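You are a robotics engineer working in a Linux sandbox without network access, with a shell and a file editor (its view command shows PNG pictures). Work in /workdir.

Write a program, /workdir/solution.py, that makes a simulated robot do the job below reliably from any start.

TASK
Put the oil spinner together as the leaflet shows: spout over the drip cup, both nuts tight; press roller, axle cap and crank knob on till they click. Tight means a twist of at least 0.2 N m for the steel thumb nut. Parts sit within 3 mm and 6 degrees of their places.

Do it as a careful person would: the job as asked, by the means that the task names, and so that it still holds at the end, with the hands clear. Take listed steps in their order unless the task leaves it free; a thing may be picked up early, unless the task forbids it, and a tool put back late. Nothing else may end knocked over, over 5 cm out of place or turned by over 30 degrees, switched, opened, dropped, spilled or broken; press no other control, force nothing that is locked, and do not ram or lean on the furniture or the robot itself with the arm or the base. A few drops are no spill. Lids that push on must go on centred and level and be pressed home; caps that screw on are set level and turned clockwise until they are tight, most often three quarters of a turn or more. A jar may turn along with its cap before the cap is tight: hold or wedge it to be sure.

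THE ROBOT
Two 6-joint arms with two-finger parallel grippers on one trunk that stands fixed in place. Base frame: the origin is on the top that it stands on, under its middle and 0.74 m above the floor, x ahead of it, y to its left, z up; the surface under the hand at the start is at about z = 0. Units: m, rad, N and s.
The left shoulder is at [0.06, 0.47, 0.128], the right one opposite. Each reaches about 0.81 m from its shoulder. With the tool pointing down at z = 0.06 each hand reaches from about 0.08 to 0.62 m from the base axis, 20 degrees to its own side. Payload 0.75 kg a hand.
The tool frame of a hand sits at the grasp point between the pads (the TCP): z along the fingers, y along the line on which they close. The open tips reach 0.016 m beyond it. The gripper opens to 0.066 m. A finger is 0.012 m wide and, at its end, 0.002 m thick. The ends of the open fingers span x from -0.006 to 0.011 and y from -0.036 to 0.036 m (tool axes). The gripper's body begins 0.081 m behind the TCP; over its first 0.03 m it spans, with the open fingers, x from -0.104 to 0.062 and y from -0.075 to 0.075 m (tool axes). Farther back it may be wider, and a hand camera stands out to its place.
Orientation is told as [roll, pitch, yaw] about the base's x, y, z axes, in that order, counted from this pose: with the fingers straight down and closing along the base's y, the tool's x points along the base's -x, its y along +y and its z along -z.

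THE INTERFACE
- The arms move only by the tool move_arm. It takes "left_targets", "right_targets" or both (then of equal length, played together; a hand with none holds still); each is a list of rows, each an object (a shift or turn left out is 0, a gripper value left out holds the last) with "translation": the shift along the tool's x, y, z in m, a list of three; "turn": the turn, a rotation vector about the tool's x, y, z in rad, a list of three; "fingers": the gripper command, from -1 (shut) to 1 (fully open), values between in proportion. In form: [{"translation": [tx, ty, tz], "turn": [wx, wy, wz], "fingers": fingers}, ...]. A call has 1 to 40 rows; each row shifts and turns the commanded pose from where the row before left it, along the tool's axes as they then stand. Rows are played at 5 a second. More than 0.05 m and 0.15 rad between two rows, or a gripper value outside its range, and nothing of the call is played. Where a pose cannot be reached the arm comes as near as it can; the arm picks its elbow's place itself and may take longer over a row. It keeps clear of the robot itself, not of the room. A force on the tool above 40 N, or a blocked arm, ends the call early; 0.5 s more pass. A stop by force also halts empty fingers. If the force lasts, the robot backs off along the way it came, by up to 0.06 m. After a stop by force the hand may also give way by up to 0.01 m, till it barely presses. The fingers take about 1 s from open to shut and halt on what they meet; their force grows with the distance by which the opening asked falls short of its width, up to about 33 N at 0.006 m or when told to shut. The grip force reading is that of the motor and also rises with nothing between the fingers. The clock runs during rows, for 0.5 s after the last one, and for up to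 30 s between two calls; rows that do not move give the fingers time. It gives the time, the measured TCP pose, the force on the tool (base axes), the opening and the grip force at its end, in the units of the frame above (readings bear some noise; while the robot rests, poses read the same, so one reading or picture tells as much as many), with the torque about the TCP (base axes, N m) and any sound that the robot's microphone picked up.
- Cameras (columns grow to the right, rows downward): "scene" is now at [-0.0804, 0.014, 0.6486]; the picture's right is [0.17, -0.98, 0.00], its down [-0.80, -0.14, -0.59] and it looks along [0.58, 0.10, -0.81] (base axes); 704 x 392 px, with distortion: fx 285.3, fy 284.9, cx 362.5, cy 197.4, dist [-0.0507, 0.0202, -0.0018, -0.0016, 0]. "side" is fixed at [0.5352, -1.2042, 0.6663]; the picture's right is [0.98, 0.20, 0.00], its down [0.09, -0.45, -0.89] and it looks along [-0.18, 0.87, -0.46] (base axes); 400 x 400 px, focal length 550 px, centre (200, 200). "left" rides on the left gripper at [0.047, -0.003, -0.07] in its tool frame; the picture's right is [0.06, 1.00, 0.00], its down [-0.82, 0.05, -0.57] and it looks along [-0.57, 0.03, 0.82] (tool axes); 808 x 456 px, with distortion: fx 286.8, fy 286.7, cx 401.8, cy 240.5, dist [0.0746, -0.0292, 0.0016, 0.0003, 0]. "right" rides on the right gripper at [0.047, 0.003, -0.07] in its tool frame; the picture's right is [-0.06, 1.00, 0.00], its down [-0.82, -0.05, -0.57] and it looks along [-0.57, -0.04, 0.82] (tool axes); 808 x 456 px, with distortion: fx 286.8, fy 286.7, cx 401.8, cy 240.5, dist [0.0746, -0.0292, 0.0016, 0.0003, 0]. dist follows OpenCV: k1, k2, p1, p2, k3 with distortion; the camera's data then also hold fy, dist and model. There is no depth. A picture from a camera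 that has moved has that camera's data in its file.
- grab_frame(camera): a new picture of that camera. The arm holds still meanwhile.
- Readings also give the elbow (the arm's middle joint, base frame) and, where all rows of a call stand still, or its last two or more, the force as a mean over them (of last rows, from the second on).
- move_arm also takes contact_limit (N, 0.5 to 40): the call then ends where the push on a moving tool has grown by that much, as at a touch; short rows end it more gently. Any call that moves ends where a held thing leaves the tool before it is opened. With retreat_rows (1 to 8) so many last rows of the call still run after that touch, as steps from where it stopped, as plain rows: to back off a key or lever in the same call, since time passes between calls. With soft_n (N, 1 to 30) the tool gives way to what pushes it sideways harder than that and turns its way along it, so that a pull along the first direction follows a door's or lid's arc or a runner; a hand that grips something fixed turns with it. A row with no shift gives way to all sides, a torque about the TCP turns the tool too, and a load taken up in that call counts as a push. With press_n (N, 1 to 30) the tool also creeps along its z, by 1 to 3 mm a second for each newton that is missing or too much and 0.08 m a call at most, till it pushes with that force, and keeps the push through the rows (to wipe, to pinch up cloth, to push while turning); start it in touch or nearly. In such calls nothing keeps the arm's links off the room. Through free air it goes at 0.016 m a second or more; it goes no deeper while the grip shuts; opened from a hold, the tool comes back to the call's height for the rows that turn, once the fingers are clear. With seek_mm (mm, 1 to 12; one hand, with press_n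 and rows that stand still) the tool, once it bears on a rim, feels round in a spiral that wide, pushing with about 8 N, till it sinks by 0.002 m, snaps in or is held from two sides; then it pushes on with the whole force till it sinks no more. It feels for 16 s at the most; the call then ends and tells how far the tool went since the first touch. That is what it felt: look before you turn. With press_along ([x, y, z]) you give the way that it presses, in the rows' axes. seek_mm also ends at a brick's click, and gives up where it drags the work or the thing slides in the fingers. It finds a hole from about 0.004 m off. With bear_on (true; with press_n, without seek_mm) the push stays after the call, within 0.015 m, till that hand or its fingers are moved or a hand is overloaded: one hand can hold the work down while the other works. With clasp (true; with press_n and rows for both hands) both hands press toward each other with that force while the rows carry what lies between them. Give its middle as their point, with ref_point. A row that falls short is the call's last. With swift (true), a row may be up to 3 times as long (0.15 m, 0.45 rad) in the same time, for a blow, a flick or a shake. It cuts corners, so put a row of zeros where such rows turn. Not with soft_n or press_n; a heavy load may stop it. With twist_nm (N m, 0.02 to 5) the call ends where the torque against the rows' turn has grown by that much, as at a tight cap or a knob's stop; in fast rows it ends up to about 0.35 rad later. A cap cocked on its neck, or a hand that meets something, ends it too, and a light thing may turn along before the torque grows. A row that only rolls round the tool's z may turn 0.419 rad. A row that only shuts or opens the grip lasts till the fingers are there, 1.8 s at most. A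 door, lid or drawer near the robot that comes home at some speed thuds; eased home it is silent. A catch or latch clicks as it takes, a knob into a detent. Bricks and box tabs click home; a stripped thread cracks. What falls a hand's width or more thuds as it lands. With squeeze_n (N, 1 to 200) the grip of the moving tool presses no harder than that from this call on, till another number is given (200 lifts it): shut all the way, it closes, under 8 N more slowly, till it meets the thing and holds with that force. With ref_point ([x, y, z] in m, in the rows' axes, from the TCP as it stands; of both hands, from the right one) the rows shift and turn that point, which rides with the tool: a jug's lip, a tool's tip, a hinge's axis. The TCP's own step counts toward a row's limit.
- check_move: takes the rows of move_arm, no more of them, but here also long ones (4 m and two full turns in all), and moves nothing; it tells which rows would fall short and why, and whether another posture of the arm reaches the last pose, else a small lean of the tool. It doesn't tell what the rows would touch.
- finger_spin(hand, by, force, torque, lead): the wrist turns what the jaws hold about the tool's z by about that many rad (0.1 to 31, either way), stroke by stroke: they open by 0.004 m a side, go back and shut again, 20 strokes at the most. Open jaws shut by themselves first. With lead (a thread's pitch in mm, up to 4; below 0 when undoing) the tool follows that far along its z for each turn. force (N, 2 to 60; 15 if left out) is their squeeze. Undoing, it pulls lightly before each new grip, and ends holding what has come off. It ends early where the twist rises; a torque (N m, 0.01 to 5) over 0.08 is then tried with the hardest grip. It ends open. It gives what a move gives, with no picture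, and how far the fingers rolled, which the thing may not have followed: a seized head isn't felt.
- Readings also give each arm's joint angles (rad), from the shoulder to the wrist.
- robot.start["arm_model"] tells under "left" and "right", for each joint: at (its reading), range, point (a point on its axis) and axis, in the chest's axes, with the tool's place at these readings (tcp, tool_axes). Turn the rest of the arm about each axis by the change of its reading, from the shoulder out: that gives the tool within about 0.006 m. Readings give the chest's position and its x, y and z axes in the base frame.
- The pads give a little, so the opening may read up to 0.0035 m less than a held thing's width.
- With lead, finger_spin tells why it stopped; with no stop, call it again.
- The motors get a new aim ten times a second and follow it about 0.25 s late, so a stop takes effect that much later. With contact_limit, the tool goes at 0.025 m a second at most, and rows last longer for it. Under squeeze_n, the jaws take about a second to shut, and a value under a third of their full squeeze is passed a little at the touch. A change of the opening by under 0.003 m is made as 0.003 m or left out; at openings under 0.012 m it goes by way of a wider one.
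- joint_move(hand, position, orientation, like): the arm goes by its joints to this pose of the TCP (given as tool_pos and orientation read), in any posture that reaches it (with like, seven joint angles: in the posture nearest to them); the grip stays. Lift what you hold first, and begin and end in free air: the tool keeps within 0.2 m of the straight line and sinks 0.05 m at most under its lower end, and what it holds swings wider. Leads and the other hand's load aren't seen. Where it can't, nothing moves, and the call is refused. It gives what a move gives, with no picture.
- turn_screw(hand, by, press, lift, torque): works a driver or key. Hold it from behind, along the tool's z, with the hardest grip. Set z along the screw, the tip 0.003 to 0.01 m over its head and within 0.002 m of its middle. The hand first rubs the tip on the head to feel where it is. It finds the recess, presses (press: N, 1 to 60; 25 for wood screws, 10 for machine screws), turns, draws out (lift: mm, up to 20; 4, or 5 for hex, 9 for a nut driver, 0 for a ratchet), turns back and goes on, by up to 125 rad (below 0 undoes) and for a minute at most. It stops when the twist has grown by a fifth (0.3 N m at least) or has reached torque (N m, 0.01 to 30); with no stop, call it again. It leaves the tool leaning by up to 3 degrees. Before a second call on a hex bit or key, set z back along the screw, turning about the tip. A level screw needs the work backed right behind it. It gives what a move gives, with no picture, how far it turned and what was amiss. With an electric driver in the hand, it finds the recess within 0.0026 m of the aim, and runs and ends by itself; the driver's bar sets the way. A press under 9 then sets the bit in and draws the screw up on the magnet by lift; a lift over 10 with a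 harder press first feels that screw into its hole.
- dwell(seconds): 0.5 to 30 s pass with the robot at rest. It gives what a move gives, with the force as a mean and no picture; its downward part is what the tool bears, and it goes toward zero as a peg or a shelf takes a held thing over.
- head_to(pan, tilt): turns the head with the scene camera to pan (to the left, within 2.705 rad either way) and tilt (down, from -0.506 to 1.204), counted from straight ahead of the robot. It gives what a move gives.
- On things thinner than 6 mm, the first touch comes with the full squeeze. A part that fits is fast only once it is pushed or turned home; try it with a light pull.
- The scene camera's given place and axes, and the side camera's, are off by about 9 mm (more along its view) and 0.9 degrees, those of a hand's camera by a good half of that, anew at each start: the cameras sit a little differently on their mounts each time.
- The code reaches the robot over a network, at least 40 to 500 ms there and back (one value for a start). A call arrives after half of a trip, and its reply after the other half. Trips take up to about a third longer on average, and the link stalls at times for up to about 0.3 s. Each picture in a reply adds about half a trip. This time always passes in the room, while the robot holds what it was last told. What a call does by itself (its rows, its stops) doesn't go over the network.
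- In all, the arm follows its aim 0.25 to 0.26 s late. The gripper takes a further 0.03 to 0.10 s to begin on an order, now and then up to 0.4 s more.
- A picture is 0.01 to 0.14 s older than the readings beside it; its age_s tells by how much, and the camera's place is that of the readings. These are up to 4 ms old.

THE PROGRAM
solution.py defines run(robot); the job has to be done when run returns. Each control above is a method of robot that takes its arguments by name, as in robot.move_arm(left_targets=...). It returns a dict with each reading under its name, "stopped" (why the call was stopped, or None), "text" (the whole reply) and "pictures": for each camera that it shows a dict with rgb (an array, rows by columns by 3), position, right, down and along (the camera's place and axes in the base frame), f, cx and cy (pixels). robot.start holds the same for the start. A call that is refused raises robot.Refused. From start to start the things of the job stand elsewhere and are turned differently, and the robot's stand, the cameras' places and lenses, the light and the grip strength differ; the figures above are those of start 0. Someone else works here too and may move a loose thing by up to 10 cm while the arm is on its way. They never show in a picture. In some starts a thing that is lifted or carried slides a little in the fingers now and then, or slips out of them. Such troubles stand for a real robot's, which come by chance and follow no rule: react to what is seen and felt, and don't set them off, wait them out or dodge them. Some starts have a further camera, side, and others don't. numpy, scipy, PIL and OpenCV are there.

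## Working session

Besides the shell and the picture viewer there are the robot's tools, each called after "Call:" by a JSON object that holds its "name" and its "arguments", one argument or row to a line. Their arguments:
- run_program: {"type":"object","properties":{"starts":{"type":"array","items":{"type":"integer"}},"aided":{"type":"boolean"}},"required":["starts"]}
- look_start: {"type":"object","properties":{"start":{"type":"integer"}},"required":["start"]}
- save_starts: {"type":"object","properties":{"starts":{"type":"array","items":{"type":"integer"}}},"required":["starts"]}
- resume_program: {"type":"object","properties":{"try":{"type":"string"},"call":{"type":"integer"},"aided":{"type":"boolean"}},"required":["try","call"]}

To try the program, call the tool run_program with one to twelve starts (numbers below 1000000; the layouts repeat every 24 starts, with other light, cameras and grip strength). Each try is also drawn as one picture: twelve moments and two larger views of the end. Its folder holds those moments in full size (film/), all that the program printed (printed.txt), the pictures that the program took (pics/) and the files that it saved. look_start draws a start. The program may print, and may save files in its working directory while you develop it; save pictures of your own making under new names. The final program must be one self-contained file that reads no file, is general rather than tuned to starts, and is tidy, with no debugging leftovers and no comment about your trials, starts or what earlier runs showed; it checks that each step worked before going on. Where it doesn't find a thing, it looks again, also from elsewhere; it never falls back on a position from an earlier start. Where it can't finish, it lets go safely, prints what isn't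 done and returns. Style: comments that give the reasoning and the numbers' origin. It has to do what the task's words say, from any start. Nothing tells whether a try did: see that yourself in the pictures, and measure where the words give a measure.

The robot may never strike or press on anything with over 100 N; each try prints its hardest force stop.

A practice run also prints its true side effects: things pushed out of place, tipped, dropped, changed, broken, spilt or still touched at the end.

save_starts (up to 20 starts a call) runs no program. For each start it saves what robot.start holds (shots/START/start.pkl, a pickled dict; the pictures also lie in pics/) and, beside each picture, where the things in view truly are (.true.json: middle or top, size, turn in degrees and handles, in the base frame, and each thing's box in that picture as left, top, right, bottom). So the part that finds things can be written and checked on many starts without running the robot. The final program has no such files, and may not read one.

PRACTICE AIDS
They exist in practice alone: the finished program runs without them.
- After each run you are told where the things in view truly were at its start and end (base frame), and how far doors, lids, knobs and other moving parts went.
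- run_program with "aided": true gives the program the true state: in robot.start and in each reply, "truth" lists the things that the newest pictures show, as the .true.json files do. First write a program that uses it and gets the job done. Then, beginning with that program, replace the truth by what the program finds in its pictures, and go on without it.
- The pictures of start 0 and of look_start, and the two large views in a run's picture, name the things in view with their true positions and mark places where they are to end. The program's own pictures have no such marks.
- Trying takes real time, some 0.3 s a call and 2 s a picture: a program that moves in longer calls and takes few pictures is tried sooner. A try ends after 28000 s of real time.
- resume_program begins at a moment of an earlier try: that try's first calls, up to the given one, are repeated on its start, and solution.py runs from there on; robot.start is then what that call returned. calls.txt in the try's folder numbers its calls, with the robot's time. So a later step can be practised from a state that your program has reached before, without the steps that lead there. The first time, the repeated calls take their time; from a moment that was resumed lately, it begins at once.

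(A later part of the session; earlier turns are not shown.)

```bash
cd /workdir; cat src/e_arm.py src/f_plan.py
```

```text
# ---------------------------------------------------------------- the arms

# Link lengths from robot.start["arm_model"]. The joint angles used here are zero with the arm stretched out
# level; the limits are the model's, a little narrowed.
UPPER_ARM, FOREARM, HAND = 0.3059, 0.3, 0.1998
FLANGE = spin(Y, 90 * DEG)
LOWEST = np.array([-2.9, -3.1, 0.0, -2.0, 0.25, -2.9])
HIGHEST = np.array([2.9, -0.25, 2.6, 2.0, 2.1, 2.9])
STRETCH = 0.595                 # shoulder to wrist; at the full 0.606 the elbow would have no control left
DOWNWARD = spin(Y, 180 * DEG)   # the tool at orientation zero
FULL_OPENING = 66 * MM

# A joint comes to rest short of its aim: by its friction, either way, and by its sag. Both were measured over
# many moves, in degrees, as a constant and a share for each N m that the arm's own weight puts on the joint.
FRICTION = np.array([[0.16, 0.53, 0.44, 0.1, 0.22, 0.14], [0, 0.08, 0, 0, 0, 0]]) * DEG
SAG = np.array([[0, 0.18, 0.41, 0, 0, 0], [0, 0.15, 0, 0.66, 0.28, 0]]) * DEG


def links(angles):
    """The frames of elbow, wrist and tool, from the shoulder."""
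    q = np.moveaxis(angles, -1, 0)
    elbow = spin(Z, q[0]) @ spin(Y, q[1]) @ shift(UPPER_ARM)
    wrist = elbow @ spin(Y, q[2]) @ shift(FOREARM)
    return elbow, wrist, wrist @ spin(X, q[3]) @ spin(Y, q[4]) @ spin(X, q[5]) @ shift(HAND) @ FLANGE


def angles_for(tool):
    """Joint angles, elbow up, for tool frames given from the shoulder, and the stretch that they take."""
    wrist = tool[..., :3, 3] - HAND * tool[..., :3, Z]
    stretch = length(wrist)
    far = np.clip(stretch, 0.02, UPPER_ARM + FOREARM - 1e-6)
    swing = np.arctan2(wrist[..., Y], wrist[..., X])
    lift = -np.arcsin(wrist[..., Z] / stretch) - np.arccos((UPPER_ARM**2 + far**2 - FOREARM**2) / (2 * UPPER_ARM * far))
    bend = np.arccos((far**2 - UPPER_ARM**2 - FOREARM**2) / (2 * UPPER_ARM * FOREARM))
    rest = spin(Y, -lift - bend) @ spin(Z, -swing) @ tool @ FLANGE.T
    return np.stack([swing, lift, bend, np.arctan2(rest[..., 1, 0], -rest[..., 2, 0]),
                     np.arccos(np.clip(rest[..., 0, 0], -1, 1)), np.arctan2(rest[..., 0, 1], rest[..., 0, 2])], -1), stretch


def burden(angles):
    """The moments (N m) of the arm's weight that matter, taking 8, 9 and 9 N for upper arm, forearm and hand."""
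    elbow, wrist, tool = links(angles)
    hand = 9 * 0.4 * (tool - wrist)[..., :3, 3]
    arm = 8.5 * elbow[..., :3, 3] + 13.5 * wrist[..., :3, 3] + hand
    axes = (elbow[..., :3, Y], wrist[..., :3, X], (wrist @ spin(X, angles[..., 3]))[..., :3, Y])
    result = np.zeros(angles.shape)
    for joint, axis, lever in zip((1, 3, 4), axes, (arm, hand, hand)):
        result[..., joint] = axis[..., Y] * lever[..., X] - axis[..., X] * lever[..., Y]
    return result


def eased(count):
    """Shares of a way for so many rows, starting and ending gently."""
    speed = np.minimum(np.minimum(np.arange(count), np.arange(count)[::-1]) + 0.5, 2.0)
    return np.cumsum(speed) / speed.sum()


def rows_for(way, turn, pace):
    """How many eased rows a move of that length and turn takes at this share of the greatest speed."""
    return int(np.ceil(max(way / 0.04, turn / 0.12) / pace + 1.5))


class Link:
    """The line to the robot, with its latest readings and the sounds it has reported."""

    def __init__(self, robot):
        self.robot, self.reply, self.heard = robot, robot.start, ""

    def call(self, control, **arguments):
        try:
            self.reply = getattr(self.robot, control)(**arguments)
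        except self.robot.Refused as refusal:
            raise Mishap(f"{control} was refused: {refusal}") from refusal
        self.heard += str(self.reply.get("heard", ""))
        return self.reply

    def picture(self, camera):
        return self.robot.grab_frame(camera=camera)["pictures"][camera]


class Arm:
    """One arm. angles are the joints as read; pose is where the tool truly is, given the measured errors."""

    def __init__(self, link, side):
        self.link, self.side = link, side
        start = link.robot.start
        self.shoulder = shift(*np.add(start["chest position"], start["arm_model"][side]["point"][1]))
        self.read_mount = inv(self.read_pose) @ View(start["pictures"][side]).read
        self.set_errors(np.zeros(18))
        self.aim = self.read_pose       # the commanded pose, from which the rows count
        self.bias = np.zeros(6)         # what the friction model leaves unexplained, such as a load's sag
        self.moves = 0                  # free moves since the load last changed
        self.held = None
        self.errand = None              # while the hand is down among things: its goal, and how far it came down

    def set_errors(self, errors):
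        """The errors of the shoulder's frame, of the six joints' zeros and of the camera's mount."""
        self.errors, self.zeros = errors, errors[6:12]
        self.root, self.mount = self.shoulder @ nudge(errors[:6]), self.read_mount @ nudge(errors[12:])

    def reading(self, name):
        return self.link.reply[f"{self.side}_{name}"]

    @property
    def read_pose(self):
        return frame(Rotation.from_euler("xyz", self.reading("orientation")).as_matrix(),
                     self.reading("tool_pos")) @ DOWNWARD

    @property
    def angles(self):
        return angles_for(inv(self.shoulder) @ self.read_pose)[0]

    @property
    def pose(self):
        return self.pose_at(self.angles)

    @property
    def opening(self):
        return self.reading("grip_width")

    @property
    def has_lost_load(self):
        return self.held is not None and self.opening < self.held.part.width * MM / 2

    def pose_at(self, angles):
        return self.root @ links(angles + self.zeros)[2]

    def solve(self, poses):
        """The joint angles for true poses, and the spare reach (m), which is negative where there are none."""
        angles, stretch = angles_for(inv(self.root) @ poses)
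        angles = angles - self.zeros
        return angles, np.where(((angles > LOWEST) & (angles < HIGHEST)).all(-1), STRETCH - stretch, -1.0)

    def look(self):
        view = View(self.link.picture(self.side), self.opening)
        view.angles = angles_for(inv(self.shoulder) @ view.read @ inv(self.read_mount))[0]
        self.place_view(view)
        return view

    def place_view(self, view):
        view.mount, view.tool = self.mount, self.pose_at(view.angles)
        view.pose = view.tool @ self.mount

    def take_aim(self):
        """Makes the commanded pose a known one; only in free air."""
        self.aim = self.read_pose
        self.link.call("joint_move", hand=self.side, position=list(self.reading("tool_pos")),
                       orientation=list(self.reading("orientation")))

    def send(self, aims, opening=None, rest=1, **options):
        """Plays rows through the commanded poses, then holds still for some rows."""
        rows = []
        for aim in aims:
            step = step_of(inv(self.aim) @ aim)
            most = 0.41 if abs(np.delete(step, Z)).max() < 1e-7 else 0.145    # a row's limits; a plain roll may be longer
            count = int(max(length(step[:3]) / most, length(step[3:]) / 0.048)) + 1
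            for k in range(count):
                row = step_of(inv(nudge(step * k / count)) @ nudge(step * (k + 1) / count)).round(7)
                rows.append({"translation": row[3:].tolist(), "turn": row[:3].tolist()})
            self.aim = aim
        rows += [{"translation": [0.0, 0.0, 0.0]} for _ in range(rest)]
        if opening is not None:
            rows[0]["fingers"] = float(np.clip(2 * opening / FULL_OPENING - 1, -1, 1))
        for first in range(0, len(rows), 40):
            reply = self.link.call("move_arm", **{f"{self.side}_targets": rows[first:first + 40]}, **options)
            if reply["stopped"]:
                self.aim = self.read_pose
                break
        return reply

    def lead(self, angles, way):
        """The aim's lead over joints that move forward (way 1) or back (-1), or that are to stay put (0)."""
        moments = burden(angles)
        return way * (FRICTION[0] + FRICTION[1] * moments) - SAG[0] - SAG[1] * moments + self.bias

    def drive(self, path, free=True, **options):
        """Moves the joints through the rows of the path. Only moves in free air teach about friction."""
        path = np.atleast_2d(path)
        steps = np.diff(np.vstack([self.angles, path]), axis=0)
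        way = np.sign(steps) * (abs(steps) > 1e-5)
        for k in range(1, len(way)):
            way[k] = np.where(way[k] == 0, way[k - 1], way[k])
        reply = self.send(self.shoulder @ links(path + self.lead(path, way))[2], **options)
        if reply["stopped"]:
            if free:
                raise Mishap(reply["stopped"])
        elif free:
            # Each call's aim is off by about a millimetre at random, so a miss is believed only in part.
            self.bias += max(1 / (self.moves + 1.5), 0.25) * abs(way[-1]) * np.clip(path[-1] - self.angles, -DEG, DEG)
            self.moves += 1
        return reply

    def swept(self, stations, pace=1.0):
        """The rows of a path that runs straight, in joint angles, from station to station."""
        rows = []
        for start, end in zip(stations, stations[1:]):
            poses = self.pose_at(np.linspace(start, end, 9))
            steps = step_of(inv(poses[:-1]) @ poses[1:])
            count = rows_for(length(steps[:, 3:]).sum(), length(steps[:, :3]).sum(), pace)
            rows.append(start + eased(count)[:, None] * (end - start))
        return np.vstack(rows)

    def straight(self, goal, pace=0.5):
        """The rows of a path on which the tool runs straight to the goal."""
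        start = self.pose
        step = step_of(inv(start) @ goal)
        shares = eased(rows_for(length(step[3:]), length(step[:3]), pace))
        return self.solve(np.array([start @ nudge(share * step) for share in shares]))[0]

    def glide(self, goal, pace=0.5, **options):
        return self.drive(self.straight(goal, pace), **options)

    def withdraw(self, **options):
        """Goes straight up to the height from which the errand began."""
        goal, lift = self.errand
        self.glide(shift(z=max(goal[Z, 3] + lift - self.pose[Z, 3], 0)) @ self.pose, **options)
        self.errand = None

    def rates(self, point):
        """How the tool turns and how a point of it (room) moves with each joint: 6 x 6."""
        moved = self.pose_at(self.angles + 1e-5 * np.eye(6)) @ inv(self.pose)
        return step_of(shift(*-point) @ moved @ shift(*point)).T / 1e-5

    def settle(self, goal, point, tolerance=0.5 * MM, turn=2 * DEG):
        """Brings a point of the tool (its frame) to its place in the goal pose; gives the sideways miss.

        Turning the shoulder or the elbow back means crossing up to 20 mm of slack, so the last millimetres are
        made with the swing and the wrist, at the price of a fraction of a degree in lean.
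        """
        allowed = np.array([0.8 * DEG, 0.8 * DEG, turn, tolerance, tolerance, 2 * MM])
        for attempt in range(7):
            here = apply(self.pose, point)
            miss = step_of(shift(*-here) @ goal @ inv(self.pose) @ shift(*here))
            if attempt == 6 or (length(miss[3:5]) < tolerance and (abs(miss) < allowed).all()):
                return length(miss[3:5])
            rates = self.rates(here) / allowed[:, None]
            for joints in ([0, 4], [0, 4, 5], [0, 3, 4, 5], [0, 1, 3, 4, 5], [0, 1, 2, 3, 4, 5]):
                step = np.zeros(6)
                step[joints] = np.linalg.lstsq(rates[:, joints], miss / allowed, rcond=None)[0]
                if abs(rates @ step - miss / allowed).max() < 0.85:
                    break
            self.drive(self.angles + np.where(abs(step) > 0.02 * DEG, step, 0))

    def grip(self, opening, **options):
        return self.send([], opening, **options)


# ---------------------------------------------------------------- room to move

class Hull:
    """A convex piece of the hand or its load, in the tool's frame."""

    def __init__(self, corners):
        self.corners = corners
        self.planes = np.unique(ConvexHull(corners).equations.round(6), axis=0).astype(np.float32)

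    @classmethod
    def tapered(cls, *sections):
        """From cross-sections (z, x from, x to, y from, y to), in mm."""
        return cls(np.array([(x, y, z) for z, *sides in sections for x, y in box(*sides)]) * MM)

    @classmethod
    def round_load(cls, part, grip):
        """An upright prism round a part, which sits at grip in the tool's frame."""
        plan = part.body.cloud[:, :2]
        plan = np.unique(plan[(plan @ ring(1, 0, 16)[0][:, :2].T).argmax(0)], axis=0)
        return cls(apply(grip, np.vstack([np.c_[plan, np.full(len(plan), z)] for z in (0, part.height)])))

    def distance(self, points):
        return (points @ self.planes[:, :3].T + self.planes[:, 3]).max(-1)


# From the gripper's given sizes and its pictures. A finger's y counts outwards from its pad.
FINGERTIP = Hull.tapered((15.5, -2, 11.5, 0, 2.5), (-32, -22, 22, 0, 24))
FINGER_ROOT = Hull.tapered((-32, -22, 22, 0, 24), (-48, -28, 40, 0, 42), (-81, -38, 55, 0, 42))
GRIPPER = [Hull.tapered((-81, -45, 62, -75, 75), (-125, -45, 62, -75, 75)),       # rail
           Hull.tapered((-81, -104, -30, -30, 30), (-150, -104, -30, -30, 30)),   # the bracket beside it
           Hull.tapered((-125, -45, 45, -45, 45), (-240, -45, 45, -45, 45))]      # wrist
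FOREARM_RADIUS = 40 * MM
FAR_ENOUGH = 30 * MM    # gaps are not told apart beyond this
SLIM = 4 * MM           # the fingertips' place is known that much better than the rest of the hand's

# The robot's own standing parts, measured in the pictures: the mast, which leans back, and the arms' feet.
ROBOT = Body(Tube(52, 0, 85), Tube(32, 60, 400, turn=spin(Y, -20 * DEG), at=(20, 0, 0)),
             *[Tube(radius, 0, top, at=(60, y, 0)) for y in (-470, 470) for radius, top in ((105, 12), (78, 170))])


def hand_gap(poses, opening, points, load=None):
    """The least distance from the hand, and its load, to any of the points, for each tool pose."""
    hulls = [FINGERTIP, FINGER_ROOT, *GRIPPER] + ([load] if load else [])
    corners = np.vstack([hull.corners for hull in hulls] + [(0, -0.075, 0)])
    low, high = corners.min(0) - FAR_ENOUGH, corners.max(0) + FAR_ENOUGH
    gaps = np.full(len(poses), FAR_ENOUGH)
    for first in range(0, len(poses), 32):
        some = poses[first:first + 32]
        bounds = apply(some, corners).reshape(-1, 3)
        near = points[((points > bounds.min(0) - FAR_ENOUGH) & (points < bounds.max(0) + FAR_ENOUGH)).all(1)]
        local = apply(inv(some), near).astype(np.float32)
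        inside = ((local > low) & (local < high)).all(-1)
        local = local[inside]
        mirrored = np.c_[local[:, X], abs(local[:, Y]) - np.float32(opening / 2), local[:, Z]]
        distances = np.full(inside.shape, FAR_ENOUGH)
        distances[inside] = np.min([FINGERTIP.distance(mirrored) + SLIM, FINGER_ROOT.distance(mirrored)]
                                   + [hull.distance(local) for hull in hulls[2:]], axis=0)
        gaps[first:first + 32] = distances.min(1, initial=FAR_ENOUGH)
    return gaps


def hand_corners(opening, load=None):
    """The corners of the fingertips, and those of all the rest."""
    tips, roots = (np.vstack([(hull.corners + [0, opening / 2, 0]) * [1, side, 1] for side in (-1, 1)])
                   for hull in (FINGERTIP, FINGER_ROOT))
    return tips, np.vstack([roots] + [hull.corners for hull in GRIPPER + ([load] if load else [])])


class Room:
    """What the hands have to keep clear of: points on things, the table and the wall behind the leaflet."""

    def __init__(self, points, wall, floor=0.0):
        self.points, self.wall, self.floor = points, wall, floor

    def above(self, floor):
        """The room for a hand that takes something from that level as it would from the table."""
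        return Room(self.points[self.points[:, Z] > floor + 2 * MM], self.wall, floor)

    @cached_property
    def plan(self):
        return cKDTree(self.points[self.points[:, Z] < 0.15, :2])

    def gap(self, arm, angles, opening, load=None):
        """The distance to things and the wall, and the height of the lowest corner, for each set of angles."""
        elbow, wrist, tool = (arm.root @ pose for pose in links(angles + arm.zeros))
        tips, rest = (apply(tool, corners) for corners in hand_corners(opening, load))
        gaps = np.minimum(hand_gap(tool, opening, self.points, load),
                          self.wall - np.maximum(tips[..., X].max(1), rest[..., X].max(1)))
        forearm = np.linspace(elbow[:, :3, 3], wrist[:, :3, 3], 8)[2:]
        gaps = np.minimum(gaps, self.tall_tree.query(forearm, distance_upper_bound=0.08)[0].min(0) - FOREARM_RADIUS)
        return gaps, np.minimum(tips[..., Z].min(1) + SLIM, rest[..., Z].min(1))

    @cached_property
    def tall_tree(self):
        return cKDTree(self.points[self.points[:, Z] > 0.08])

    def way(self, arm, goal, opening, load=None):
        """Stations (joint angles) of a short, free way to the goal, or None."""
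        ends = np.array([arm.angles, goal])
        end_places = arm.pose_at(ends)[:, :3, 3]

        def leeway(angles):
            gaps, heights = self.gap(arm, angles, opening, load)
            return np.minimum(gaps, heights / 3)    # well above the table, where a small part may lie unseen

        def detours(end):
            pose = arm.pose_at(end)
            inward = unit((arm.root[:3, 3] - pose[:3, 3]) * [1, 1, 0])
            rise, pull = grid([0, 0.03, 0.06, 0.1, 0.15, 0.2], [0, 0.04, 0.09, 0.16])
            angles, spare = arm.solve(shift(pull * inward[X], pull * inward[Y], rise) @ pose)
            return [end] + list(angles[1:][spare[1:] > 0])

        def travel(start, end):
            return length((end - start) * [0.4, 0.4, 0.3, 0.15, 0.15, 0.08])

        def free(start, end):
            key = start.tobytes() + end.tobytes()
            if key not in known:
                angles = np.linspace(start, end, int(travel(start, end) / 0.012) + 2)
                # The arm trails its path by up to 10 mm; near the ends it goes slowly and may pass closer.
                from_ends = length(arm.pose_at(angles)[:, None, :3, 3] - end_places)
                known[key] = (leeway(angles) >= np.minimum((at_ends - 2 * MM + 0.1 * from_ends).min(1), 18 * MM)).all()
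            return known[key]

        known, at_ends = {}, leeway(ends)
        ways = [(ends[0], up, down, ends[1]) for up in detours(ends[0]) for down in detours(ends[1])]
        for stations in sorted(ways, key=lambda way: sum(map(travel, way, way[1:]))):
            if free(*stations[:2]) and free(*stations[2:]) and free(*stations[1:3]):
                return [stations[0]] + [b for a, b in zip(stations, stations[1:]) if travel(a, b) > 0]
        return None


# ---------------------------------------------------------------- grips and routes

TILTS = np.array([-40, -30, -20, -10, 0, 8, 15, 22, 30, 37, 45, 55]) * DEG   # positive lowers the camera's side
SIDE_TILTS = np.r_[70:181:15, 195:311:15] * DEG
PLAY = 7 * MM       # between each open pad and the part
REGRIP = 10.0       # the price of setting a part down and taking it again; the other prices count against it


def open_for(part):
    return min(part.width * MM + 2 * PLAY, FULL_OPENING)


def pad_of(part):
    """The point of the tool that comes to lie between the pads on the part: 4 mm up from the fingertips."""
    return np.array([part.pad, 0, 11.5]) * MM


def lift_for(part):
    """From the grip up to where the fingertips are well above the part."""
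    return max(part.height - part.floor * MM + 35 * MM, 55 * MM)


def grasps_of(part, tilts):
    """Tool frames in the part's frame, grips by tilts, and which of them the part's own shape allows."""
    hands = spin(Y, -tilts) @ DOWNWARD @ shift(*-pad_of(part))
    tips = apply(hands, FINGERTIP.corners[FINGERTIP.corners[:, Z] > 0])[..., Z]
    heights = np.select([np.cos(tilts) > 0.5, np.cos(tilts) < -0.5],
                        [part.floor * MM - tips.min(1), part.height - part.floor * MM - tips.max(1)], part.height / 2)
    x, y, heading = np.array(part.grips).T
    grasps = (shift(x * MM, y * MM) @ spin(Z, heading))[:, None] @ shift(z=heights) @ hands
    allowed = hand_gap(grasps.reshape(-1, 4, 4), open_for(part), part.body.cloud) > SLIM + 0.5 * MM
    return grasps, allowed.reshape(grasps.shape[:2])


@dataclass
class Move:
    arm: Arm
    grasp: np.ndarray    # the tool in the part's frame as it is taken
    target: np.ndarray   # where the part is brought
    final: bool


@dataclass
class Stop:
    """A place where a part is taken or put down, with a price for each arm, grip and tilt."""

    pose: np.ndarray
    lift: float          # how far the hand goes straight up and down there
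    room: Room
    prices: np.ndarray
    checked: np.ndarray  # for each arm, whether nearness is in the prices yet


class Router:
    """Finds the cheapest chain of grips that takes a part from where it lies to its goal.

    Prices are for lean, stretch and nearness to other things, and for being like a tool pose that has failed.
    A move costs the prices at both its ends. Nearness is slow to work out, so it is added only where it counts.
    """

    def __init__(self, arms, part, grasps, allowed, failed, slack=0.0):
        self.arms, self.part, self.grasps, self.allowed, self.failed = arms, part, grasps, allowed, failed
        self.slack = slack    # how much nearer to things than planned a hand may be once it holds the part

    @classmethod
    def for_loose(cls, arms, thing, failed):
        return cls(arms, thing.part, *grasps_of(thing.part, np.r_[TILTS, SIDE_TILTS] if thing.lean else TILTS), failed)

    @classmethod
    def for_held(cls, arm, failed):
        """The grip is given, but a round part may still be put down at any heading."""
        grasps = (spin(Z, HEADINGS if arm.held.part.is_round else HEADINGS[:1]) @ inv(arm.held.pose))[:, None]
        return cls([arm], arm.held.part, grasps, np.ones(grasps.shape[:2], bool), failed, 3 * MM)

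    def stop(self, pose, room, lift=None, extra=0.0):
        lift = lift or lift_for(self.part)
        tools = pose @ self.grasps
        usable = self.allowed & (abs(tools[..., Z, Y]) < 0.5) & (tools[..., Z, Z] < -0.45)
        tools, prices = tools[usable], np.full((len(self.arms),) + usable.shape, np.inf)
        tilt, roll = np.arctan2(-tools[:, Z, X], -tools[:, Z, Z]) / DEG, np.arcsin(tools[:, Z, Y]) / DEG
        tips, rest = (apply(tools, corners)[..., Z].min(1) - room.floor + self.slack
                      for corners in hand_corners(open_for(self.part)))
        common = (0.025 * abs(tilt) + 0.05 * np.maximum(-tilt, 0) + 0.3 * np.maximum(abs(roll) - 7, 0)
                  + np.where((tips > 0.3 * MM) & (rest > 6 * MM), 0, np.inf))
        for other in self.failed:
            common += 3 * ((length(tools[:, :3, 3] - other[:3, 3]) < 0.03) & (np.einsum("nij,ij->n", tools[:, :3, :3], other[:3, :3]) > 2.8))
        for arm, own in zip(self.arms, prices):
            (angles, spare), spare_above = arm.solve(tools), arm.solve(shift(z=lift) @ tools)[1]
            spare = np.minimum(spare, spare_above)
            price = 0.5 * angles[:, 3] ** 2 + 0.15 * angles[:, 5] ** 2 + 60 * np.maximum(25 * MM - spare, 0)
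            own[usable] = np.where(spare > 0, common + price, np.inf)
        return Stop(pose, lift, room, prices + extra, np.zeros(len(self.arms), bool))

    def check(self, stop, number):
        """Raises an arm's prices by how near its open hand comes to other things on its way down."""
        arm, usable = self.arms[number], np.isfinite(stop.prices[number])
        gaps, least = np.full(usable.sum(), FAR_ENOUGH), 6 * MM - self.slack
        for rise in span(0, stop.lift, 35 * MM):
            left = gaps > least
            if left.any():
                angles = arm.solve(shift(z=rise) @ stop.pose @ self.grasps[usable][left])[0]
                gaps[left] = np.minimum(gaps[left], stop.room.gap(arm, angles, open_for(self.part))[0])
        stop.prices[number][usable] += np.where(gaps > least, 4 * np.maximum((22 * MM - gaps) / (16 * MM), 0) ** 2, np.inf)
        stop.checked[number] = True

    def cheapest_of(self, stops):
        """The stop, the grasp and the price that are best for a single taking or putting down."""
        while stops:
            stop = min(stops, key=lambda stop: stop.prices.min() + 0.5 * (not stop.checked.all()))
            arm, grip, tilt = np.unravel_index(stop.prices.argmin(), stop.prices.shape)
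            if stop.checked[arm] or not np.isfinite(stop.prices.min()):
                return stop, self.grasps[grip, tilt], stop.prices.min()
            self.check(stop, arm)
        return None, None, np.inf

    def spots(self, room, leans):
        """Stops at free places on the table, the roomier the cheaper."""
        part, found = self.part, []
        x, y = grid(span(0.09, 0.45, 0.03), span(-0.39, 0.39, 0.03))
        for lean in leans:
            plan = apply(part.resting(lean), part.body.cloud)[:, :2]
            plan = plan[ConvexHull(plan).vertices]
            plan = np.vstack([np.linspace(a, b, 1 + int(length(b - a) / 0.02), endpoint=False)
                              for a, b in zip(plan, np.roll(plan, 1, 0))] + [(0, 0)])
            yaws = HEADINGS[:1] if part.is_round and lean == UPRIGHT else HEADINGS[::2]
            for yaw in yaws:
                stands = shift(x, y) @ spin(Z, yaw)
                free = room.plan.query(apply(stands, np.c_[plan, np.zeros(len(plan))])[..., :2])[0].min(1)
                price = 30 * np.maximum(0.07 - free, 0)
                chosen, apart = [], 0.04 if len(yaws) == 1 else 0.08
                for k in np.argsort(price + 0.1 * abs(y)):
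                    if free[k] > 18 * MM and all(np.hypot(x[k] - x[j], y[k] - y[j]) > apart for j in chosen):
                        chosen.append(k)
                found += [self.stop(stands[k] @ part.resting(lean), room, extra=price[k]) for k in chosen]
        return found

    def first_move(self, start, goal, direct=True):
        """The first move of the cheapest chain, or None. Without direct the chain has a stop on the table."""
        stops = [start, goal]
        chain, total = self.cheapest_chain(stops, 1) if direct else (None, np.inf)
        if total > REGRIP + 2:
            stops += self.spots(goal.room, self.part.rests if lean_of(start.pose) > LYING / 2 else [UPRIGHT])
            other, other_total = self.cheapest_chain(stops, 3)
            chain, total = (other, other_total) if other_total < total else (chain, total)
        if chain is None:
            return None
        arm, kind, stop = chain[0]
        grip, tilt = ((start.prices[arm, :, kind].argmin(), kind) if self.part.is_round
                      else np.unravel_index(kind, self.allowed.shape))
        note("chain", self.part.name, total, [(self.arms[a].side, k) for a, k, _ in chain])
        return Move(self.arms[arm], self.grasps[grip, tilt], stops[stop].pose, stop == 1)

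    def cheapest_chain(self, stops, most):
        """The cheapest chain from the first stop to the second, as [(arm, kind of grasp, stop)], and its price.

        It has one move if most is 1, else from two up to most.
        """
        while True:
            # A round part may be put down at another heading, so only the tilt has to match at both ends.
            prices = np.array([(stop.prices.min(1) if self.part.is_round else stop.prices.reshape(len(self.arms), -1))
                               + 0.5 * ~stop.checked[:, None] for stop in stops]).reshape(len(stops), -1)
            reached, history, best = np.r_[0, np.full(len(stops) - 1, np.inf)], [], (np.inf, 0)
            for count in range(1, most + 1):
                taken = reached[:, None] + prices
                put = taken.min(0) + prices
                history.append((taken.argmin(0), put.argmin(1)))
                reached = put.min(1)
                if (count > 1 or most == 1) and reached[1] < best[0]:
                    best = (reached[1], count)
                reached[:2] = np.inf
                reached += REGRIP
            if best[1] == 0:
                return None, np.inf
            chain, stop, unchecked = [], 1, set()
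            for source, way in history[best[1] - 1::-1]:
                arm, kind = divmod(way[stop], prices.shape[1] // len(self.arms))
                chain.insert(0, (arm, kind, stop))
                unchecked |= {(end, arm) for end in (stop, source[way[stop]]) if not stops[end].checked[arm]}
                stop = source[way[stop]]
            if not unchecked:
                return chain, best[0]
            for stop, arm in unchecked:
                self.check(stops[stop], arm)


def free_arc(arm, room, axis, grasp, opening):
    """The widest range of headings (high, low) through which the hand can go round an upright axis at that grasp."""
    headings = np.arange(0, 720, 4) * DEG
    angles, spare = arm.solve(axis @ spin(Z, headings) @ grasp)
    usable = (spare > 3 * MM) & (abs(angles[:, 3]) < 1.3) & (abs(angles[:, 5]) < 2.7)
    usable[:90][usable[:90]] = usable[90:][usable[90:]] = room.gap(arm, angles[:90][usable[:90]], opening)[0] > 9 * MM
    runs = np.split(np.arange(len(headings)), np.flatnonzero(~usable))
    widest = max(runs, key=len)
    return (headings[widest[-1]], headings[widest[1]]) if len(widest) > 1 else (0.0, 0.0)
```

```bash
cd /workdir; cat src/g_bench.py; cat dev/z_job.py dev/mk.sh dev/st.sh dev/sum.sh
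```

```text
# ---------------------------------------------------------------- the bench

# How far off the arms may be, from the robot's description: the shoulder's frame, the joints' zeros, the camera.
ERROR_SPREAD = np.repeat([0.3 * DEG, 4 * MM, 2.5 * DEG, 2.5 * DEG, 0.6 * DEG, 5 * MM], 3)
SIGHT = unit(np.array([-0.36, 0, 0.93]))    # tool frame: the middle of what the open fingers leave in view
CALIBRATION_VIEWS = 8

# Places (x, y) that the left hand looks at to see its half of the table, and then to see behind things.
LOOKOUTS = [(0.5, 0.05), (0.52, 0.33), (0.32, 0.3), (0.1, 0.2)]
FURTHER_LOOKOUTS = [(0.2, 0.02), (0.4, 0.18), (0.6, 0.22), (0.45, 0.48), (0.26, 0.46), (0.1, 0.33)]


def whitener(weight, turn, place):
    """Scales a pose's error to unit size, given a fit's weight and what no picture can better."""
    floor = np.diag(np.repeat([turn, place], 3) ** 2)
    return np.linalg.cholesky(np.linalg.inv(np.linalg.inv(weight + np.eye(6)) + floor)).T


class Bench:
    """The robot at its table, and what is known of the things on it."""

    def __init__(self, robot):
        self.link = Link(robot)
        self.arms = [Arm(self.link, side) for side in ("left", "right")]
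        self.base = self.leaflet = None
        self.head = None    # where the head's camera truly is, once the survey is over
        self.loose, self.fitted = [], []
        self.last_seen = np.array([0.3, 0.0, 0.0])    # where a search for a lost part begins
        self.tumbled = False                          # whether a part may have fallen over
        self.random = np.random.default_rng(0)
        self.robot_cloud = ROBOT.surface(12 * MM)

    def things(self, without=None):
        """Bodies and poses (room) of all that is on the table."""
        return ([(BASE, self.base)] + [(t.part.body, self.base @ t.pose) for t in self.fitted if t is not without]
                + [(t.part.body, t.pose) for t in self.loose if t is not without])

    def assembly(self, without=None):
        """The base and what is fitted to it, as one body."""
        return BASE.joined([(thing.part.body, thing.pose) for thing in self.fitted if thing is not without])

    def around(self, thing=None):
        """All that could hide the thing, as one body."""
        return Body().joined(self.things(thing) + [(LEAFLET, self.leaflet), (ROBOT, EYE)])

    def room(self, without=None, things=None):
        clouds = [apply(pose, body.cloud) for body, pose in things or self.things(without)]
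        return Room(np.vstack(clouds + [self.robot_cloud, apply(self.leaflet, LEAFLET.surface(15 * MM))]),
                    apply(self.leaflet, (LEAFLET_DEPTH, 0, 0))[X])

    # ------------------------------------------------------------ getting about

    def home(self, arm):
        """Joint angles at which the arm is out of the other's way and hides nothing from the head."""
        return arm.solve(arm.root @ shift(0.2, 0, 0.19) @ DOWNWARD)[0]

    def travel(self, arm, goal, opening=None):
        """Takes the hand, and what it holds, to the joint angles by a free way; the other arm makes room first."""
        for other in self.arms:
            if other is not arm and abs(other.angles - self.home(other)).max() > 10 * DEG:
                self.follow_way(other, self.home(other))
        self.follow_way(arm, goal, opening)

    def approach(self, arm, goal, lift, opening=None):
        """Takes the hand to a place straight above the goal."""
        self.travel(arm, arm.solve(shift(z=lift) @ goal)[0], opening)
        arm.errand = goal, lift

    def go_home(self):
        for arm in self.arms:
            self.follow_way(arm, self.home(arm))

    def follow_way(self, arm, goal, opening=None):
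        load = arm.held and Hull.round_load(arm.held.part, arm.held.pose)
        stations = self.room().way(arm, goal, max(arm.opening, opening or 0), load)
        if stations is None:
            raise Mishap(f"no free way for the {arm.side} hand")
        if len(stations) > 1:
            arm.drive(arm.swept(stations, 0.7 if load else 1.0), opening=opening)

    def viewpoints(self, arm, point, distances, height=0.0):
        """Free joint angles from which the hand's camera has the point in the clear, and the camera's places."""
        bearing = np.arctan2(*(point - arm.root[:3, 3])[1::-1])
        heading, tilt, roll, distance = grid(bearing + span(-120, 120, 20) * DEG, span(-30, 45, 15) * DEG,
                                             span(-30, 30, 15) * DEG, distances)
        hands = spin(Z, heading) @ spin(Y, -tilt) @ spin(X, roll) @ DOWNWARD
        eyes = point - distance[:, None] * (hands[:, :3, :3] @ SIGHT)
        hands[:, :3, 3] = eyes - hands[:, :3, :3] @ arm.mount[:3, 3]
        angles, spare = arm.solve(hands)
        usable = (spare > 10 * MM) & (abs(angles[:, 3]) < 1.0) & (hands[:, Z, 3] > height)
        gaps, heights = self.room().gap(arm, angles[usable], FULL_OPENING)
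        usable[usable] = (gaps > FAR_ENOUGH - MM) & (heights > 50 * MM)
        return angles[usable], eyes[usable]

    # ------------------------------------------------------------ the arms' errors

    def sight_fingers(self, arm):
        """Where the fingers are, seen from the hand's camera; this tells how the camera sits on the hand."""
        view = arm.look()
        view.pose, view.mount = arm.mount, None
        fingers = Body(*[Wire(*edge) for side in (-1, 1) for edge in finger_edges(view.opening, side)])
        roll, x, y, z = grid(span(-2, 2, 1) * DEG, *[span(-9, 9, 1.5) * MM] * 3)
        light = view.tones[..., 0]
        outlines = np.maximum(light, 0.7 * np.median(light[:150]))    # blots out the edges within the dark fingers
        pose = view.best_motion(fingers, EYE, shift(x, y, z) @ spin(Z, roll), image=outlines, blur=1.5)
        found = fit([view], fingers, pose, (2, 2, 2, 10, 10, 10), reach=6, pivot=EYE)
        return [(inv(view.pose) @ found.pose, whitener(found.weight, 0.05 * DEG, 0.15 * MM))] * int(found.support > 0.6)

    def sight_base(self, view, doubt):
        """The base as the view shows it, when the camera may point wrong by doubt (degrees)."""
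        green = view.tones[..., 2] - 1.5 * view.tones[..., 1]
        pitch, yaw, roll = grid(*[span(-doubt, doubt, 0.8) * DEG] * 2, span(-doubt / 2, doubt / 2, 2) * DEG)
        motions = view.pose @ spin(X, pitch) @ spin(Y, yaw) @ spin(Z, roll) @ inv(view.pose)
        return fit([view], BASE, view.best_motion(BASE, self.base, motions, image=green, blur=2), (5, 5, 5, 30, 30, 30), reach=12)

    def calibrate(self):
        """Measures both arms' errors and the base's place by looking at the base from many postures."""
        fingers, sights, views = {arm: [] for arm in self.arms}, {arm: [] for arm in self.arms}, []
        for arm in self.arms:
            for opening in (45 * MM, 25 * MM, FULL_OPENING):
                arm.grip(opening)
                fingers[arm] += self.sight_fingers(arm)
                self.solve_errors(fingers, sights)
        for arm in self.arms:
            # High enough to clear the posts (168 mm) even with the errors still unknown.
            angles, _ = self.viewpoints(arm, apply(self.base, (0, -0.03, 0.04)), (0.27, 0.36), height=0.22)
            chosen = [angles[length(angles - angles.mean(0)).argmin()]]
            while len(chosen) < CALIBRATION_VIEWS + 4:    # unlike postures, and some to spare
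                chosen.append(angles[length((angles[:, None] - chosen) * [2, 2, 1.5, 1, 1, 0.5]).min(1).argmax()])
            spare = chosen[CALIBRATION_VIEWS:]
            for goal in chosen[:1] + sorted(chosen[1:CALIBRATION_VIEWS], key=lambda goal: goal[5]) + spare:
                if len(sights[arm]) < CALIBRATION_VIEWS:
                    self.travel(arm, goal)
                    view = arm.look()
                    found = self.sight_base(view, (12, 7, 4)[min(len(sights[arm]), 2)])
                    note("sight", arm.side, found.support, found.count, step_of(inv(self.base) @ found.pose) / np.repeat([DEG, MM], 3))
                    if found.support > 0.5 and found.count > 100:
                        sights[arm].append((view.angles, inv(view.pose) @ found.pose, whitener(found.weight, 0.07 * DEG, 0.4 * MM)))
                        self.solve_errors(fingers, sights)
                    views.append((arm, view))
            if len(sights[arm]) < CALIBRATION_VIEWS - 3:
                raise Mishap(f"the {arm.side} hand's camera does not make out the base")
        if self.solve_errors(fingers, sights) > 1.6:    # twice the usual
            raise Mishap("the sights of the base do not agree")
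        for arm, view in views:
            arm.place_view(view)
        return [view for _, view in views]

    def solve_errors(self, fingers, sights):
        """The arms' errors and the base's place on the table that explain all sights best; gives the misfit."""
        def misfit(values):
            base = shift(*values[:2]) @ spin(Z, values[2])
            result = [(values[:3] - start[:3]) / [0.1, 0.1, 0.3]]
            for arm, errors in zip(self.arms, values[3:].reshape(2, -1)):
                arm.set_errors(errors)
                result += [errors / ERROR_SPREAD] + [scale @ step_of(arm.mount @ seen) for seen, scale in fingers[arm]]
                if sights[arm]:
                    angles, seen, scale = map(np.array, zip(*sights[arm]))
                    stray = step_of(about(-base[:3, 3], arm.pose_at(angles) @ arm.mount @ seen @ inv(base)))
                    result.append((scale @ stray[..., None]).ravel())
            return np.concatenate(result)

        start = np.r_[self.base[:2, 3], yaw_of(self.base), self.arms[0].errors, self.arms[1].errors]
        values = least_squares(misfit, start, loss="soft_l1", f_scale=2, x_scale=0.01, max_nfev=30).x
        self.base = shift(*values[:2]) @ spin(Z, values[2])
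        note("solve", np.sqrt(np.mean(misfit(values) ** 2)))
        return np.sqrt(np.mean(np.minimum(misfit(values) ** 2, 16)))    # a single bad sight is outvoted

    # ------------------------------------------------------------ keeping track of the base

    def track_base(self, views, screen, least=2 * MM):
        """Follows the base, which slides if a hand pushes it; gives whether the views make it out.

        Only the base's own edges count, as the parts on it have play. One close view places it to about a
        millimetre, which is no better than it is known; so a change of less than least is let be.
        """
        others, spread = screen.joined(self.things()[1:]), (0.01, 0.01, 0.5, 2, 2, 0.5)
        found = fit(views, BASE, self.base, spread, others, reach=4)
        if found.support < 0.5 and found.count > 100:
            x, y, yaw = grid(*[span(-10, 10, 1.5) * MM] * 2, span(-4, 4, 1) * DEG)
            pose = views[0].best_motion(BASE, self.base, about(self.base[:3, 3], shift(x, y) @ spin(Z, yaw)), others)
            other = fit(views, BASE, pose, spread, others, reach=4)
            note("   wide base", found.support, other.support)
            found = other if other.support > found.support + 0.15 else found
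        seen = found.support > 0.4 and found.count > 100
        posts = [(-POST * MM, 0, 0), (POST * MM, 0, 0)]
        moved = length(apply(flattened(found.pose), posts) - apply(self.base, posts)).max()
        note("base", found.support, found.count, step_of(inv(self.base) @ found.pose)[2:] / [DEG, MM, MM, MM], moved / MM)
        if seen and moved > least:
            note("BASE MOVED", moved / MM)
            self.base = flattened(found.pose)
        return seen

    def spot_base(self):
        """Follows the base with the head's camera if it is far from where it was; gives whether it is."""
        scene = View(self.link.picture("scene"))
        scene.pose = self.head
        here = fit([scene], self.assembly(), self.base, (0.1, 0.1, 0.5, 1.5, 1.5, 1), reach=2)
        there = here if here.support > 0.55 else find_base(scene, self.assembly())
        note("spot", here.support, there.support)
        moved = there.support > max(here.support + 0.15, 0.3)
        self.base = flattened(there.pose) if moved else self.base
        return moved

    def follow_base(self):
        """Makes sure where the base is: roughly with the head's camera, finely with those of the empty hands."""
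        self.spot_base()
        views = [view for arm in self.arms for view in self.look_at(arm, apply(self.base, (0, -0.04, 0)), 0.25)]
        if views:
            self.track_base(views, Body(), 0.8 * MM)

    # ------------------------------------------------------------ looking for things

    def look_at(self, arm, point, height=0.13):
        """Views (one, or none) of a point from as nearly above as may be, with the hand over the tallest part."""
        angles, eyes = self.viewpoints(arm, point, (0.3,), height)
        if not len(angles):
            return []
        price = -2 * unit(eyes - point)[:, Z] + 0.15 * length(angles - arm.angles) + 0.2 * length(angles[:, 3::2])
        self.travel(arm, angles[price.argmin()], FULL_OPENING)
        return [arm.look()]

    def lookouts(self, places):
        return [(arm, np.array([x, side * y, 0])) for arm, side in zip(self.arms[::-1], (-1, 1)) for x, y in places]

    def take_in(self, parts, views):
        """Adds those of the parts that the views show to the loose things; gives the others."""
        known, missing = self.things() + [(LEAFLET, self.leaflet), (ROBOT, EYE)], list(parts)
        for thing in find(parts, views, known, Body().joined(known[-2:-1]), self.tumbled):
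            note("found", thing.part.name, thing.merit, thing.middle, thing.lean)
            self.loose.append(thing)
            missing.remove(thing.part)
            if thing.part in (BAR, WHEEL, ROLLER, CAP) and thing.lean == UPRIGHT:    # marks that show from above
                orient(thing, nearest_views(views, thing.middle, 3), self.around(thing))
        return missing

    def survey(self, parts):
        """Finds the base and the leaflet with the head's camera, then the arms' errors, then the parts."""
        for arm in self.arms if self.base is None else []:    # at the start the hands are high above everything
            arm.take_aim()
            arm.drive(arm.swept([arm.angles, self.home(arm)]))
        for pan, tilt in ((0.0, 0.95), (0.3, 0.8), (-0.3, 0.8), (0.0, 1.15)):
            self.link.call("head_to", pan=pan, tilt=tilt)
            scene = View(self.link.picture("scene"))
            found = find_base(scene, BASE)
            if found.support > 0.45:
                break
        else:
            raise Mishap("the spinner's base is nowhere to be seen")
        self.base, self.leaflet, self.loose = flattened(found.pose), find_leaflet(scene), []
        views = self.calibrate()
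        leaflet = self.base @ inv(flattened(found.pose)) @ self.leaflet
        self.leaflet = fit(nearest_views(views, leaflet[:3, 3], 6), LEAFLET, leaflet,
                           (0.01, 0.01, 3, 15, 15, 0.01), Body().joined(self.things()), reach=12).pose
        for arm, point in self.lookouts(LOOKOUTS):
            views += self.look_at(arm, point)
        self.take_in(parts, views)
        self.head = self.base @ inv(found.pose) @ scene.pose

    def look_round(self, point):
        """Views of a point from five unlike sides, with the hands above anything that may lie on the spinner."""
        places = [(arm, angles, unit(eye - point)) for arm in self.arms
                  for angles, eye in zip(*self.viewpoints(arm, point, (0.28, 0.36), 0.23))]
        if not places:
            return []
        sides = np.array([side for _, _, side in places]) + self.random.normal(0, 0.05, (len(places), 3))
        chosen = [sides[:, Z].argmax()]
        while len(chosen) < 5:
            chosen.append((length(sides[:, None] - sides[chosen]).min(1) * sides[:, Z]).argmax())
        views = []
        for arm, angles, _ in sorted((places[k] for k in chosen), key=lambda place: (place[0].side, place[1][5])):
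            self.travel(arm, angles, FULL_OPENING)
            views.append(arm.look())
        return views

    def search(self, parts):
        """Looks for parts, first where one was last seen and then farther and farther from there."""
        near, parts = self.last_seen, list(parts)
        views = self.look_round(np.r_[near[:2], 0.05]) if self.tumbled else []
        dump("hunt", views, parts, near, self.things(), self.leaflet)
        for part in list(parts) if views else []:
            thing = find_fallen(part, views, self.things(), near)
            if thing:
                note("fallen", part.name, thing.merit, thing.middle, lean_of(thing.pose) / DEG, thing.askew)
                self.loose.append(thing)
                parts.remove(part)
        nearest = min(self.arms, key=lambda arm: length(arm.root[:3, 3] - near))
        places = sorted(self.lookouts(LOOKOUTS + FURTHER_LOOKOUTS), key=lambda place: length(place[1] - near))
        for arm, point in [(nearest, near * (1, 1, 0))] + places:
            views = self.look_at(arm, point) if parts else []
            parts = self.take_in(parts, views) if views else parts
        self.tumbled |= bool(parts)

    def look_closely(self, thing, mark, turns, others):
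        """A view from where a mark on the thing would show best, over the turns that it may have."""
        turns, choices = turns[::len(turns) // 12 + 1], []
        for arm in self.arms:
            angles, eyes = self.viewpoints(arm, thing.middle, np.array([0.14, 0.18, 0.23]) + thing.part.radius)
            for k in self.random.permutation(len(eyes))[:160]:
                seen = len(mark_outlines(thing, mark, turns, eyes[k], 500, others)[0]) / length(eyes[k] - thing.middle)
                choices.append((seen / (1 + 0.04 * length(angles[k] - arm.angles) + 0.1 * abs(angles[k, 3])), arm, angles[k]))
        if not choices:
            raise Mishap(f"no hand gets a view of the {thing.part.name}")
        _, arm, angles = max(choices, key=lambda choice: choice[0])
        self.travel(arm, angles, FULL_OPENING)
        return arm.look()

    def inspect(self, thing):
        """Looks at the thing from one side after another until it is plain which way it faces."""
        views, turns = [], thing.part.turns
        for _ in range(5):
            views.append(self.look_closely(thing, thing.part.mark, turns, self.around(thing)))
            self.measure(thing, views[-1])
            turns = orient(thing, views, self.around(thing))
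            if thing.oriented:
                return
        raise Mishap(f"cannot tell which way the {thing.part.name} faces")

    def measure(self, thing, view):
        """Corrects a loose thing's place from a near view, or forgets it if it is no longer there."""
        others = self.around(thing)
        if len(view.outline(thing.part.body, thing.pose, others)[0]) > 30:
            seen = weigh(view, thing, others, 8)
            note("measure", thing.part.name, seen.merit, (seen.middle - thing.middle) / MM)
            show(view, [(thing.part.body, seen.pose)])
            if seen.merit < 0.7 * CONVINCING:
                self.loose.remove(thing)
                self.last_seen = thing.middle
                raise Mishap(f"the {thing.part.name} is no longer where it was")
            thing.pose = seen.pose


import os
WATCH=[None];SHOWN=[0];CALLS=[0];JOB=[None]
def show(view,items,scale=1.5):
    im=cv2.resize(view.rgb.clip(0,255).astype(np.uint8)[...,::-1],None,fx=scale,fy=scale,interpolation=cv2.INTER_CUBIC)
    for k,(body,pose) in enumerate(items):
        others=Body().joined([it for j,it in enumerate(items) if j!=k])
        for p in view.outline(body,pose,others)[1]:
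            u,v=np.round((p+0.5)*scale-0.5).astype(int);im[v,u]=[(0,0,255),(255,255,0),(255,0,255)][k%3]
    cv2.imwrite(f'v{CALLS[0]:04d}_{SHOWN[0]:03d}.jpg',im,[1,90]);note(f'      [v{CALLS[0]:04d}_{SHOWN[0]:03d}]');SHOWN[0]+=1
_init=View.__init__
def _keep(s,picture,opening=None): _init(s,picture,opening);s.picture=picture
View.__init__=_keep
def dump(tag,views,*rest):
    if not views: return
    light=[(v.picture,v.opening,v.pose,v.mount,v.tool) for v in views]
    rest=[[([p for p in NAMES.values() if p.body is b]+[None])[0:1]+[q] for b,q in r] if isinstance(r,list) and r and isinstance(r[0],tuple) else r for r in rest]
    P(open(f'{tag}{CALLS[0]:04d}.pkl','wb')).dump((light,rest,JOB[0].link.robot.truth,JOB[0].base));note('dumped',tag,CALLS[0])
    for t in JOB[0].link.robot.truth.values():
        if NAMES.get(t['name']) is WATCH[0]: note('   TRUE',t['name'],np.array(t['centre'])/MM,'tilt',t['tilt'],t['foot_top_z'])
DICE=np.random.default_rng(int(time.time()));DROPPED=set()
class Spy:
    def __init__(s,robot): s.r=robot;s.start=robot.start;s.Refused=robot.Refused;s.truth={}
    def __getattr__(s,name):
        f=getattr(s.r,name)
        def g(**k):
            b=JOB[0];arm=b and name=='move_arm' and next((a for a in b.arms if a.held and a.side+'_targets' in k),None)
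            if arm and not arm.errand and len(k[arm.side+'_targets'])>9 and arm.held.part.name in DROPS and len(b.fitted) not in DROPPED:
                rows=k[arm.side+'_targets'];n=int(len(rows)*DICE.uniform(*DROPAT));DROPPED.add(len(b.fitted))
                rows=rows[:n+3];rows[n]=dict(rows[n],fingers=min(1,(arm.opening+0.016)/0.033-1))
                f(**{arm.side+'_targets':rows});r=f(**{arm.side+'_targets':[{'fingers':-1}]});CALLS[0]+=2
                arm.aim=frame(Rotation.from_euler("xyz",r[arm.side+"_orientation"]).as_matrix(),r[arm.side+"_tool_pos"])@DOWNWARD
                r=s.r.joint_move(hand=arm.side,position=list(r[arm.side+"_tool_pos"]),orientation=list(r[arm.side+"_orientation"]));CALLS[0]+=1
                b.link.reply=r;note('   >> DROPPED',arm.held.part.name,n,arm.pose[:3,3]/MM,(inv(b.base)@arm.pose)[:3,3]/MM)
                return dict(r,stopped='dropped on purpose')
            r=f(**k);CALLS[0]+=1
            for i,t in enumerate(r.get('truth',[]) if name=='grab_frame' else []): s.truth[t['name'],sum(u['name']==t['name'] for u in r['truth'][:i])]=t
            s.last=r
            extra=[l for l in r['text'].split('\n') if l and 'joints allow' not in l and not l.startswith(('time_s','left_','right_','chest','head ','stops so far'))]
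            if extra and name!='grab_frame': note('   >>',CALLS[0],name,' | '.join(extra).replace('; the commanded pose is now the measured one','')[:300])
            b=JOB[0]
            if name=='grab_frame' and WATCH[0] and b:
                for t in r.get('truth',[]):
                    if t['name']=='spinner base': s.base=t
                for t in r.get('truth',[]):
                    if NAMES.get(t['name']) is WATCH[0] and hasattr(s,'base'):
                        B=shift(*s.base['centre'][:2])@spin(Z,s.base['yaw']*DEG)@shift(y=0.041)
                        c=apply(inv(B),t['centre']);txt=''
                        for a in b.arms:
                            if a.held:
                                e=apply(b.base,c)-apply(a.pose@a.held.pose,(0,0,a.held.part.height/2))
                                if length(e)<0.03: txt=f' inhand err {e/MM}'
                        if length(c[:2])<0.14 or txt: note('      T',c/MM,'tilt',t['tilt'],'yaw',t['yaw']-s.base['yaw'],t['foot_top_z'],'B',s.base['centre'][:2],s.base['yaw'],txt)
            return r
        return g
class P(pickle.Pickler):
    def persistent_id(s,o):
        if isinstance(o,type) and o.__name__ in ('Job','Arm','Link','Thing','Load'): return ('cls',o.__name__)
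        if isinstance(o,Part): return ('part',o.name)
        if isinstance(o,Step): return ('step',STEPS.index(o))
        if isinstance(o,Spy): return ('robot',0)
def save(b,k):
    P(open(f'state{k:02d}.pkl','wb')).dump(dict(k=k,calls=CALLS[0],job=b));note('==== step',k,'call',CALLS[0],'time',b.link.reply['time_s'],'cpu',time.process_time())
def restore(robot,f):
    class U(pickle.Unpickler):
        def persistent_load(s,i): return {'cls':lambda:globals()[i[1]],'part':lambda:{p.name:p for p in NAMES.values()}[i[1]],'step':lambda:STEPS[i[1]],'robot':lambda:robot}[i[0]]()
    st=U(open(f,'rb')).load();CALLS[0]=st['calls']
    return st['job'],st['k']
def run(robot):
    robot=Spy(robot)
    try:
        if RESUME:
            b,first=restore(robot,RESUME);b.link.call('dwell',seconds=0.5);JOB[0]=b
        else:
            b=JOB[0]=Job(robot);first=0
            b.persist(b.survey,[s.part for s in STEPS]);note('surveyed',b.link.reply['time_s'],'cpu',time.process_time())
            b.persist(b.make_way)
        for k in range(first,LAST):
            save(b,k);WATCH[0]=STEPS[k].part
            b.persist(b.do,STEPS[k])
        save(b,LAST)
        b.go_home();robot.grab_frame(camera='scene')
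    except Exception:
        note(traceback.format_exc());print(traceback.format_exc()[-300:])
#!/bin/bash
# mk.sh LAST [statefile] ; env DROPS="lid,drum" DROPAT="0.3,0.95"
cd /workdir; echo "LAST=$1;RESUME='$2';DROPS='$DROPS'.split(',');DROPAT=(${DROPAT:-0.3,0.95})" > /tmp/z_cfg.py; python build.py dev/z_note.py /tmp/z_cfg.py dev/z_job.py && python -c "import solution"
#!/bin/bash
# st.sh run step : the log of one step, shortened
awk -v s="$2" '/==== step/{p=($3==s)} p' runs/$1/log.txt | grep -v "^ *\[v0" | sed 's/ B \[[^]]*\] [-0-9.]* / /; s/  */ /g; s/\[ /[/g' | cut -c1-${3:-150}
#!/bin/bash
# sum.sh run-dirs: the remarkable lines of each log
for d in "$@"; do echo "## $d $(grep '==== step' $d/log.txt | tail -1)"; awk '/==== step/{st=$3} /MISHAP|BLOCKED|SLIPPED|FORK|NOT SEATED|BASE MOVED|wide|Traceback|Error|   >>/ && !/torque grew|heard/ {print "  s" st ": " substr($0,1,170)}' $d/log.txt; done
```

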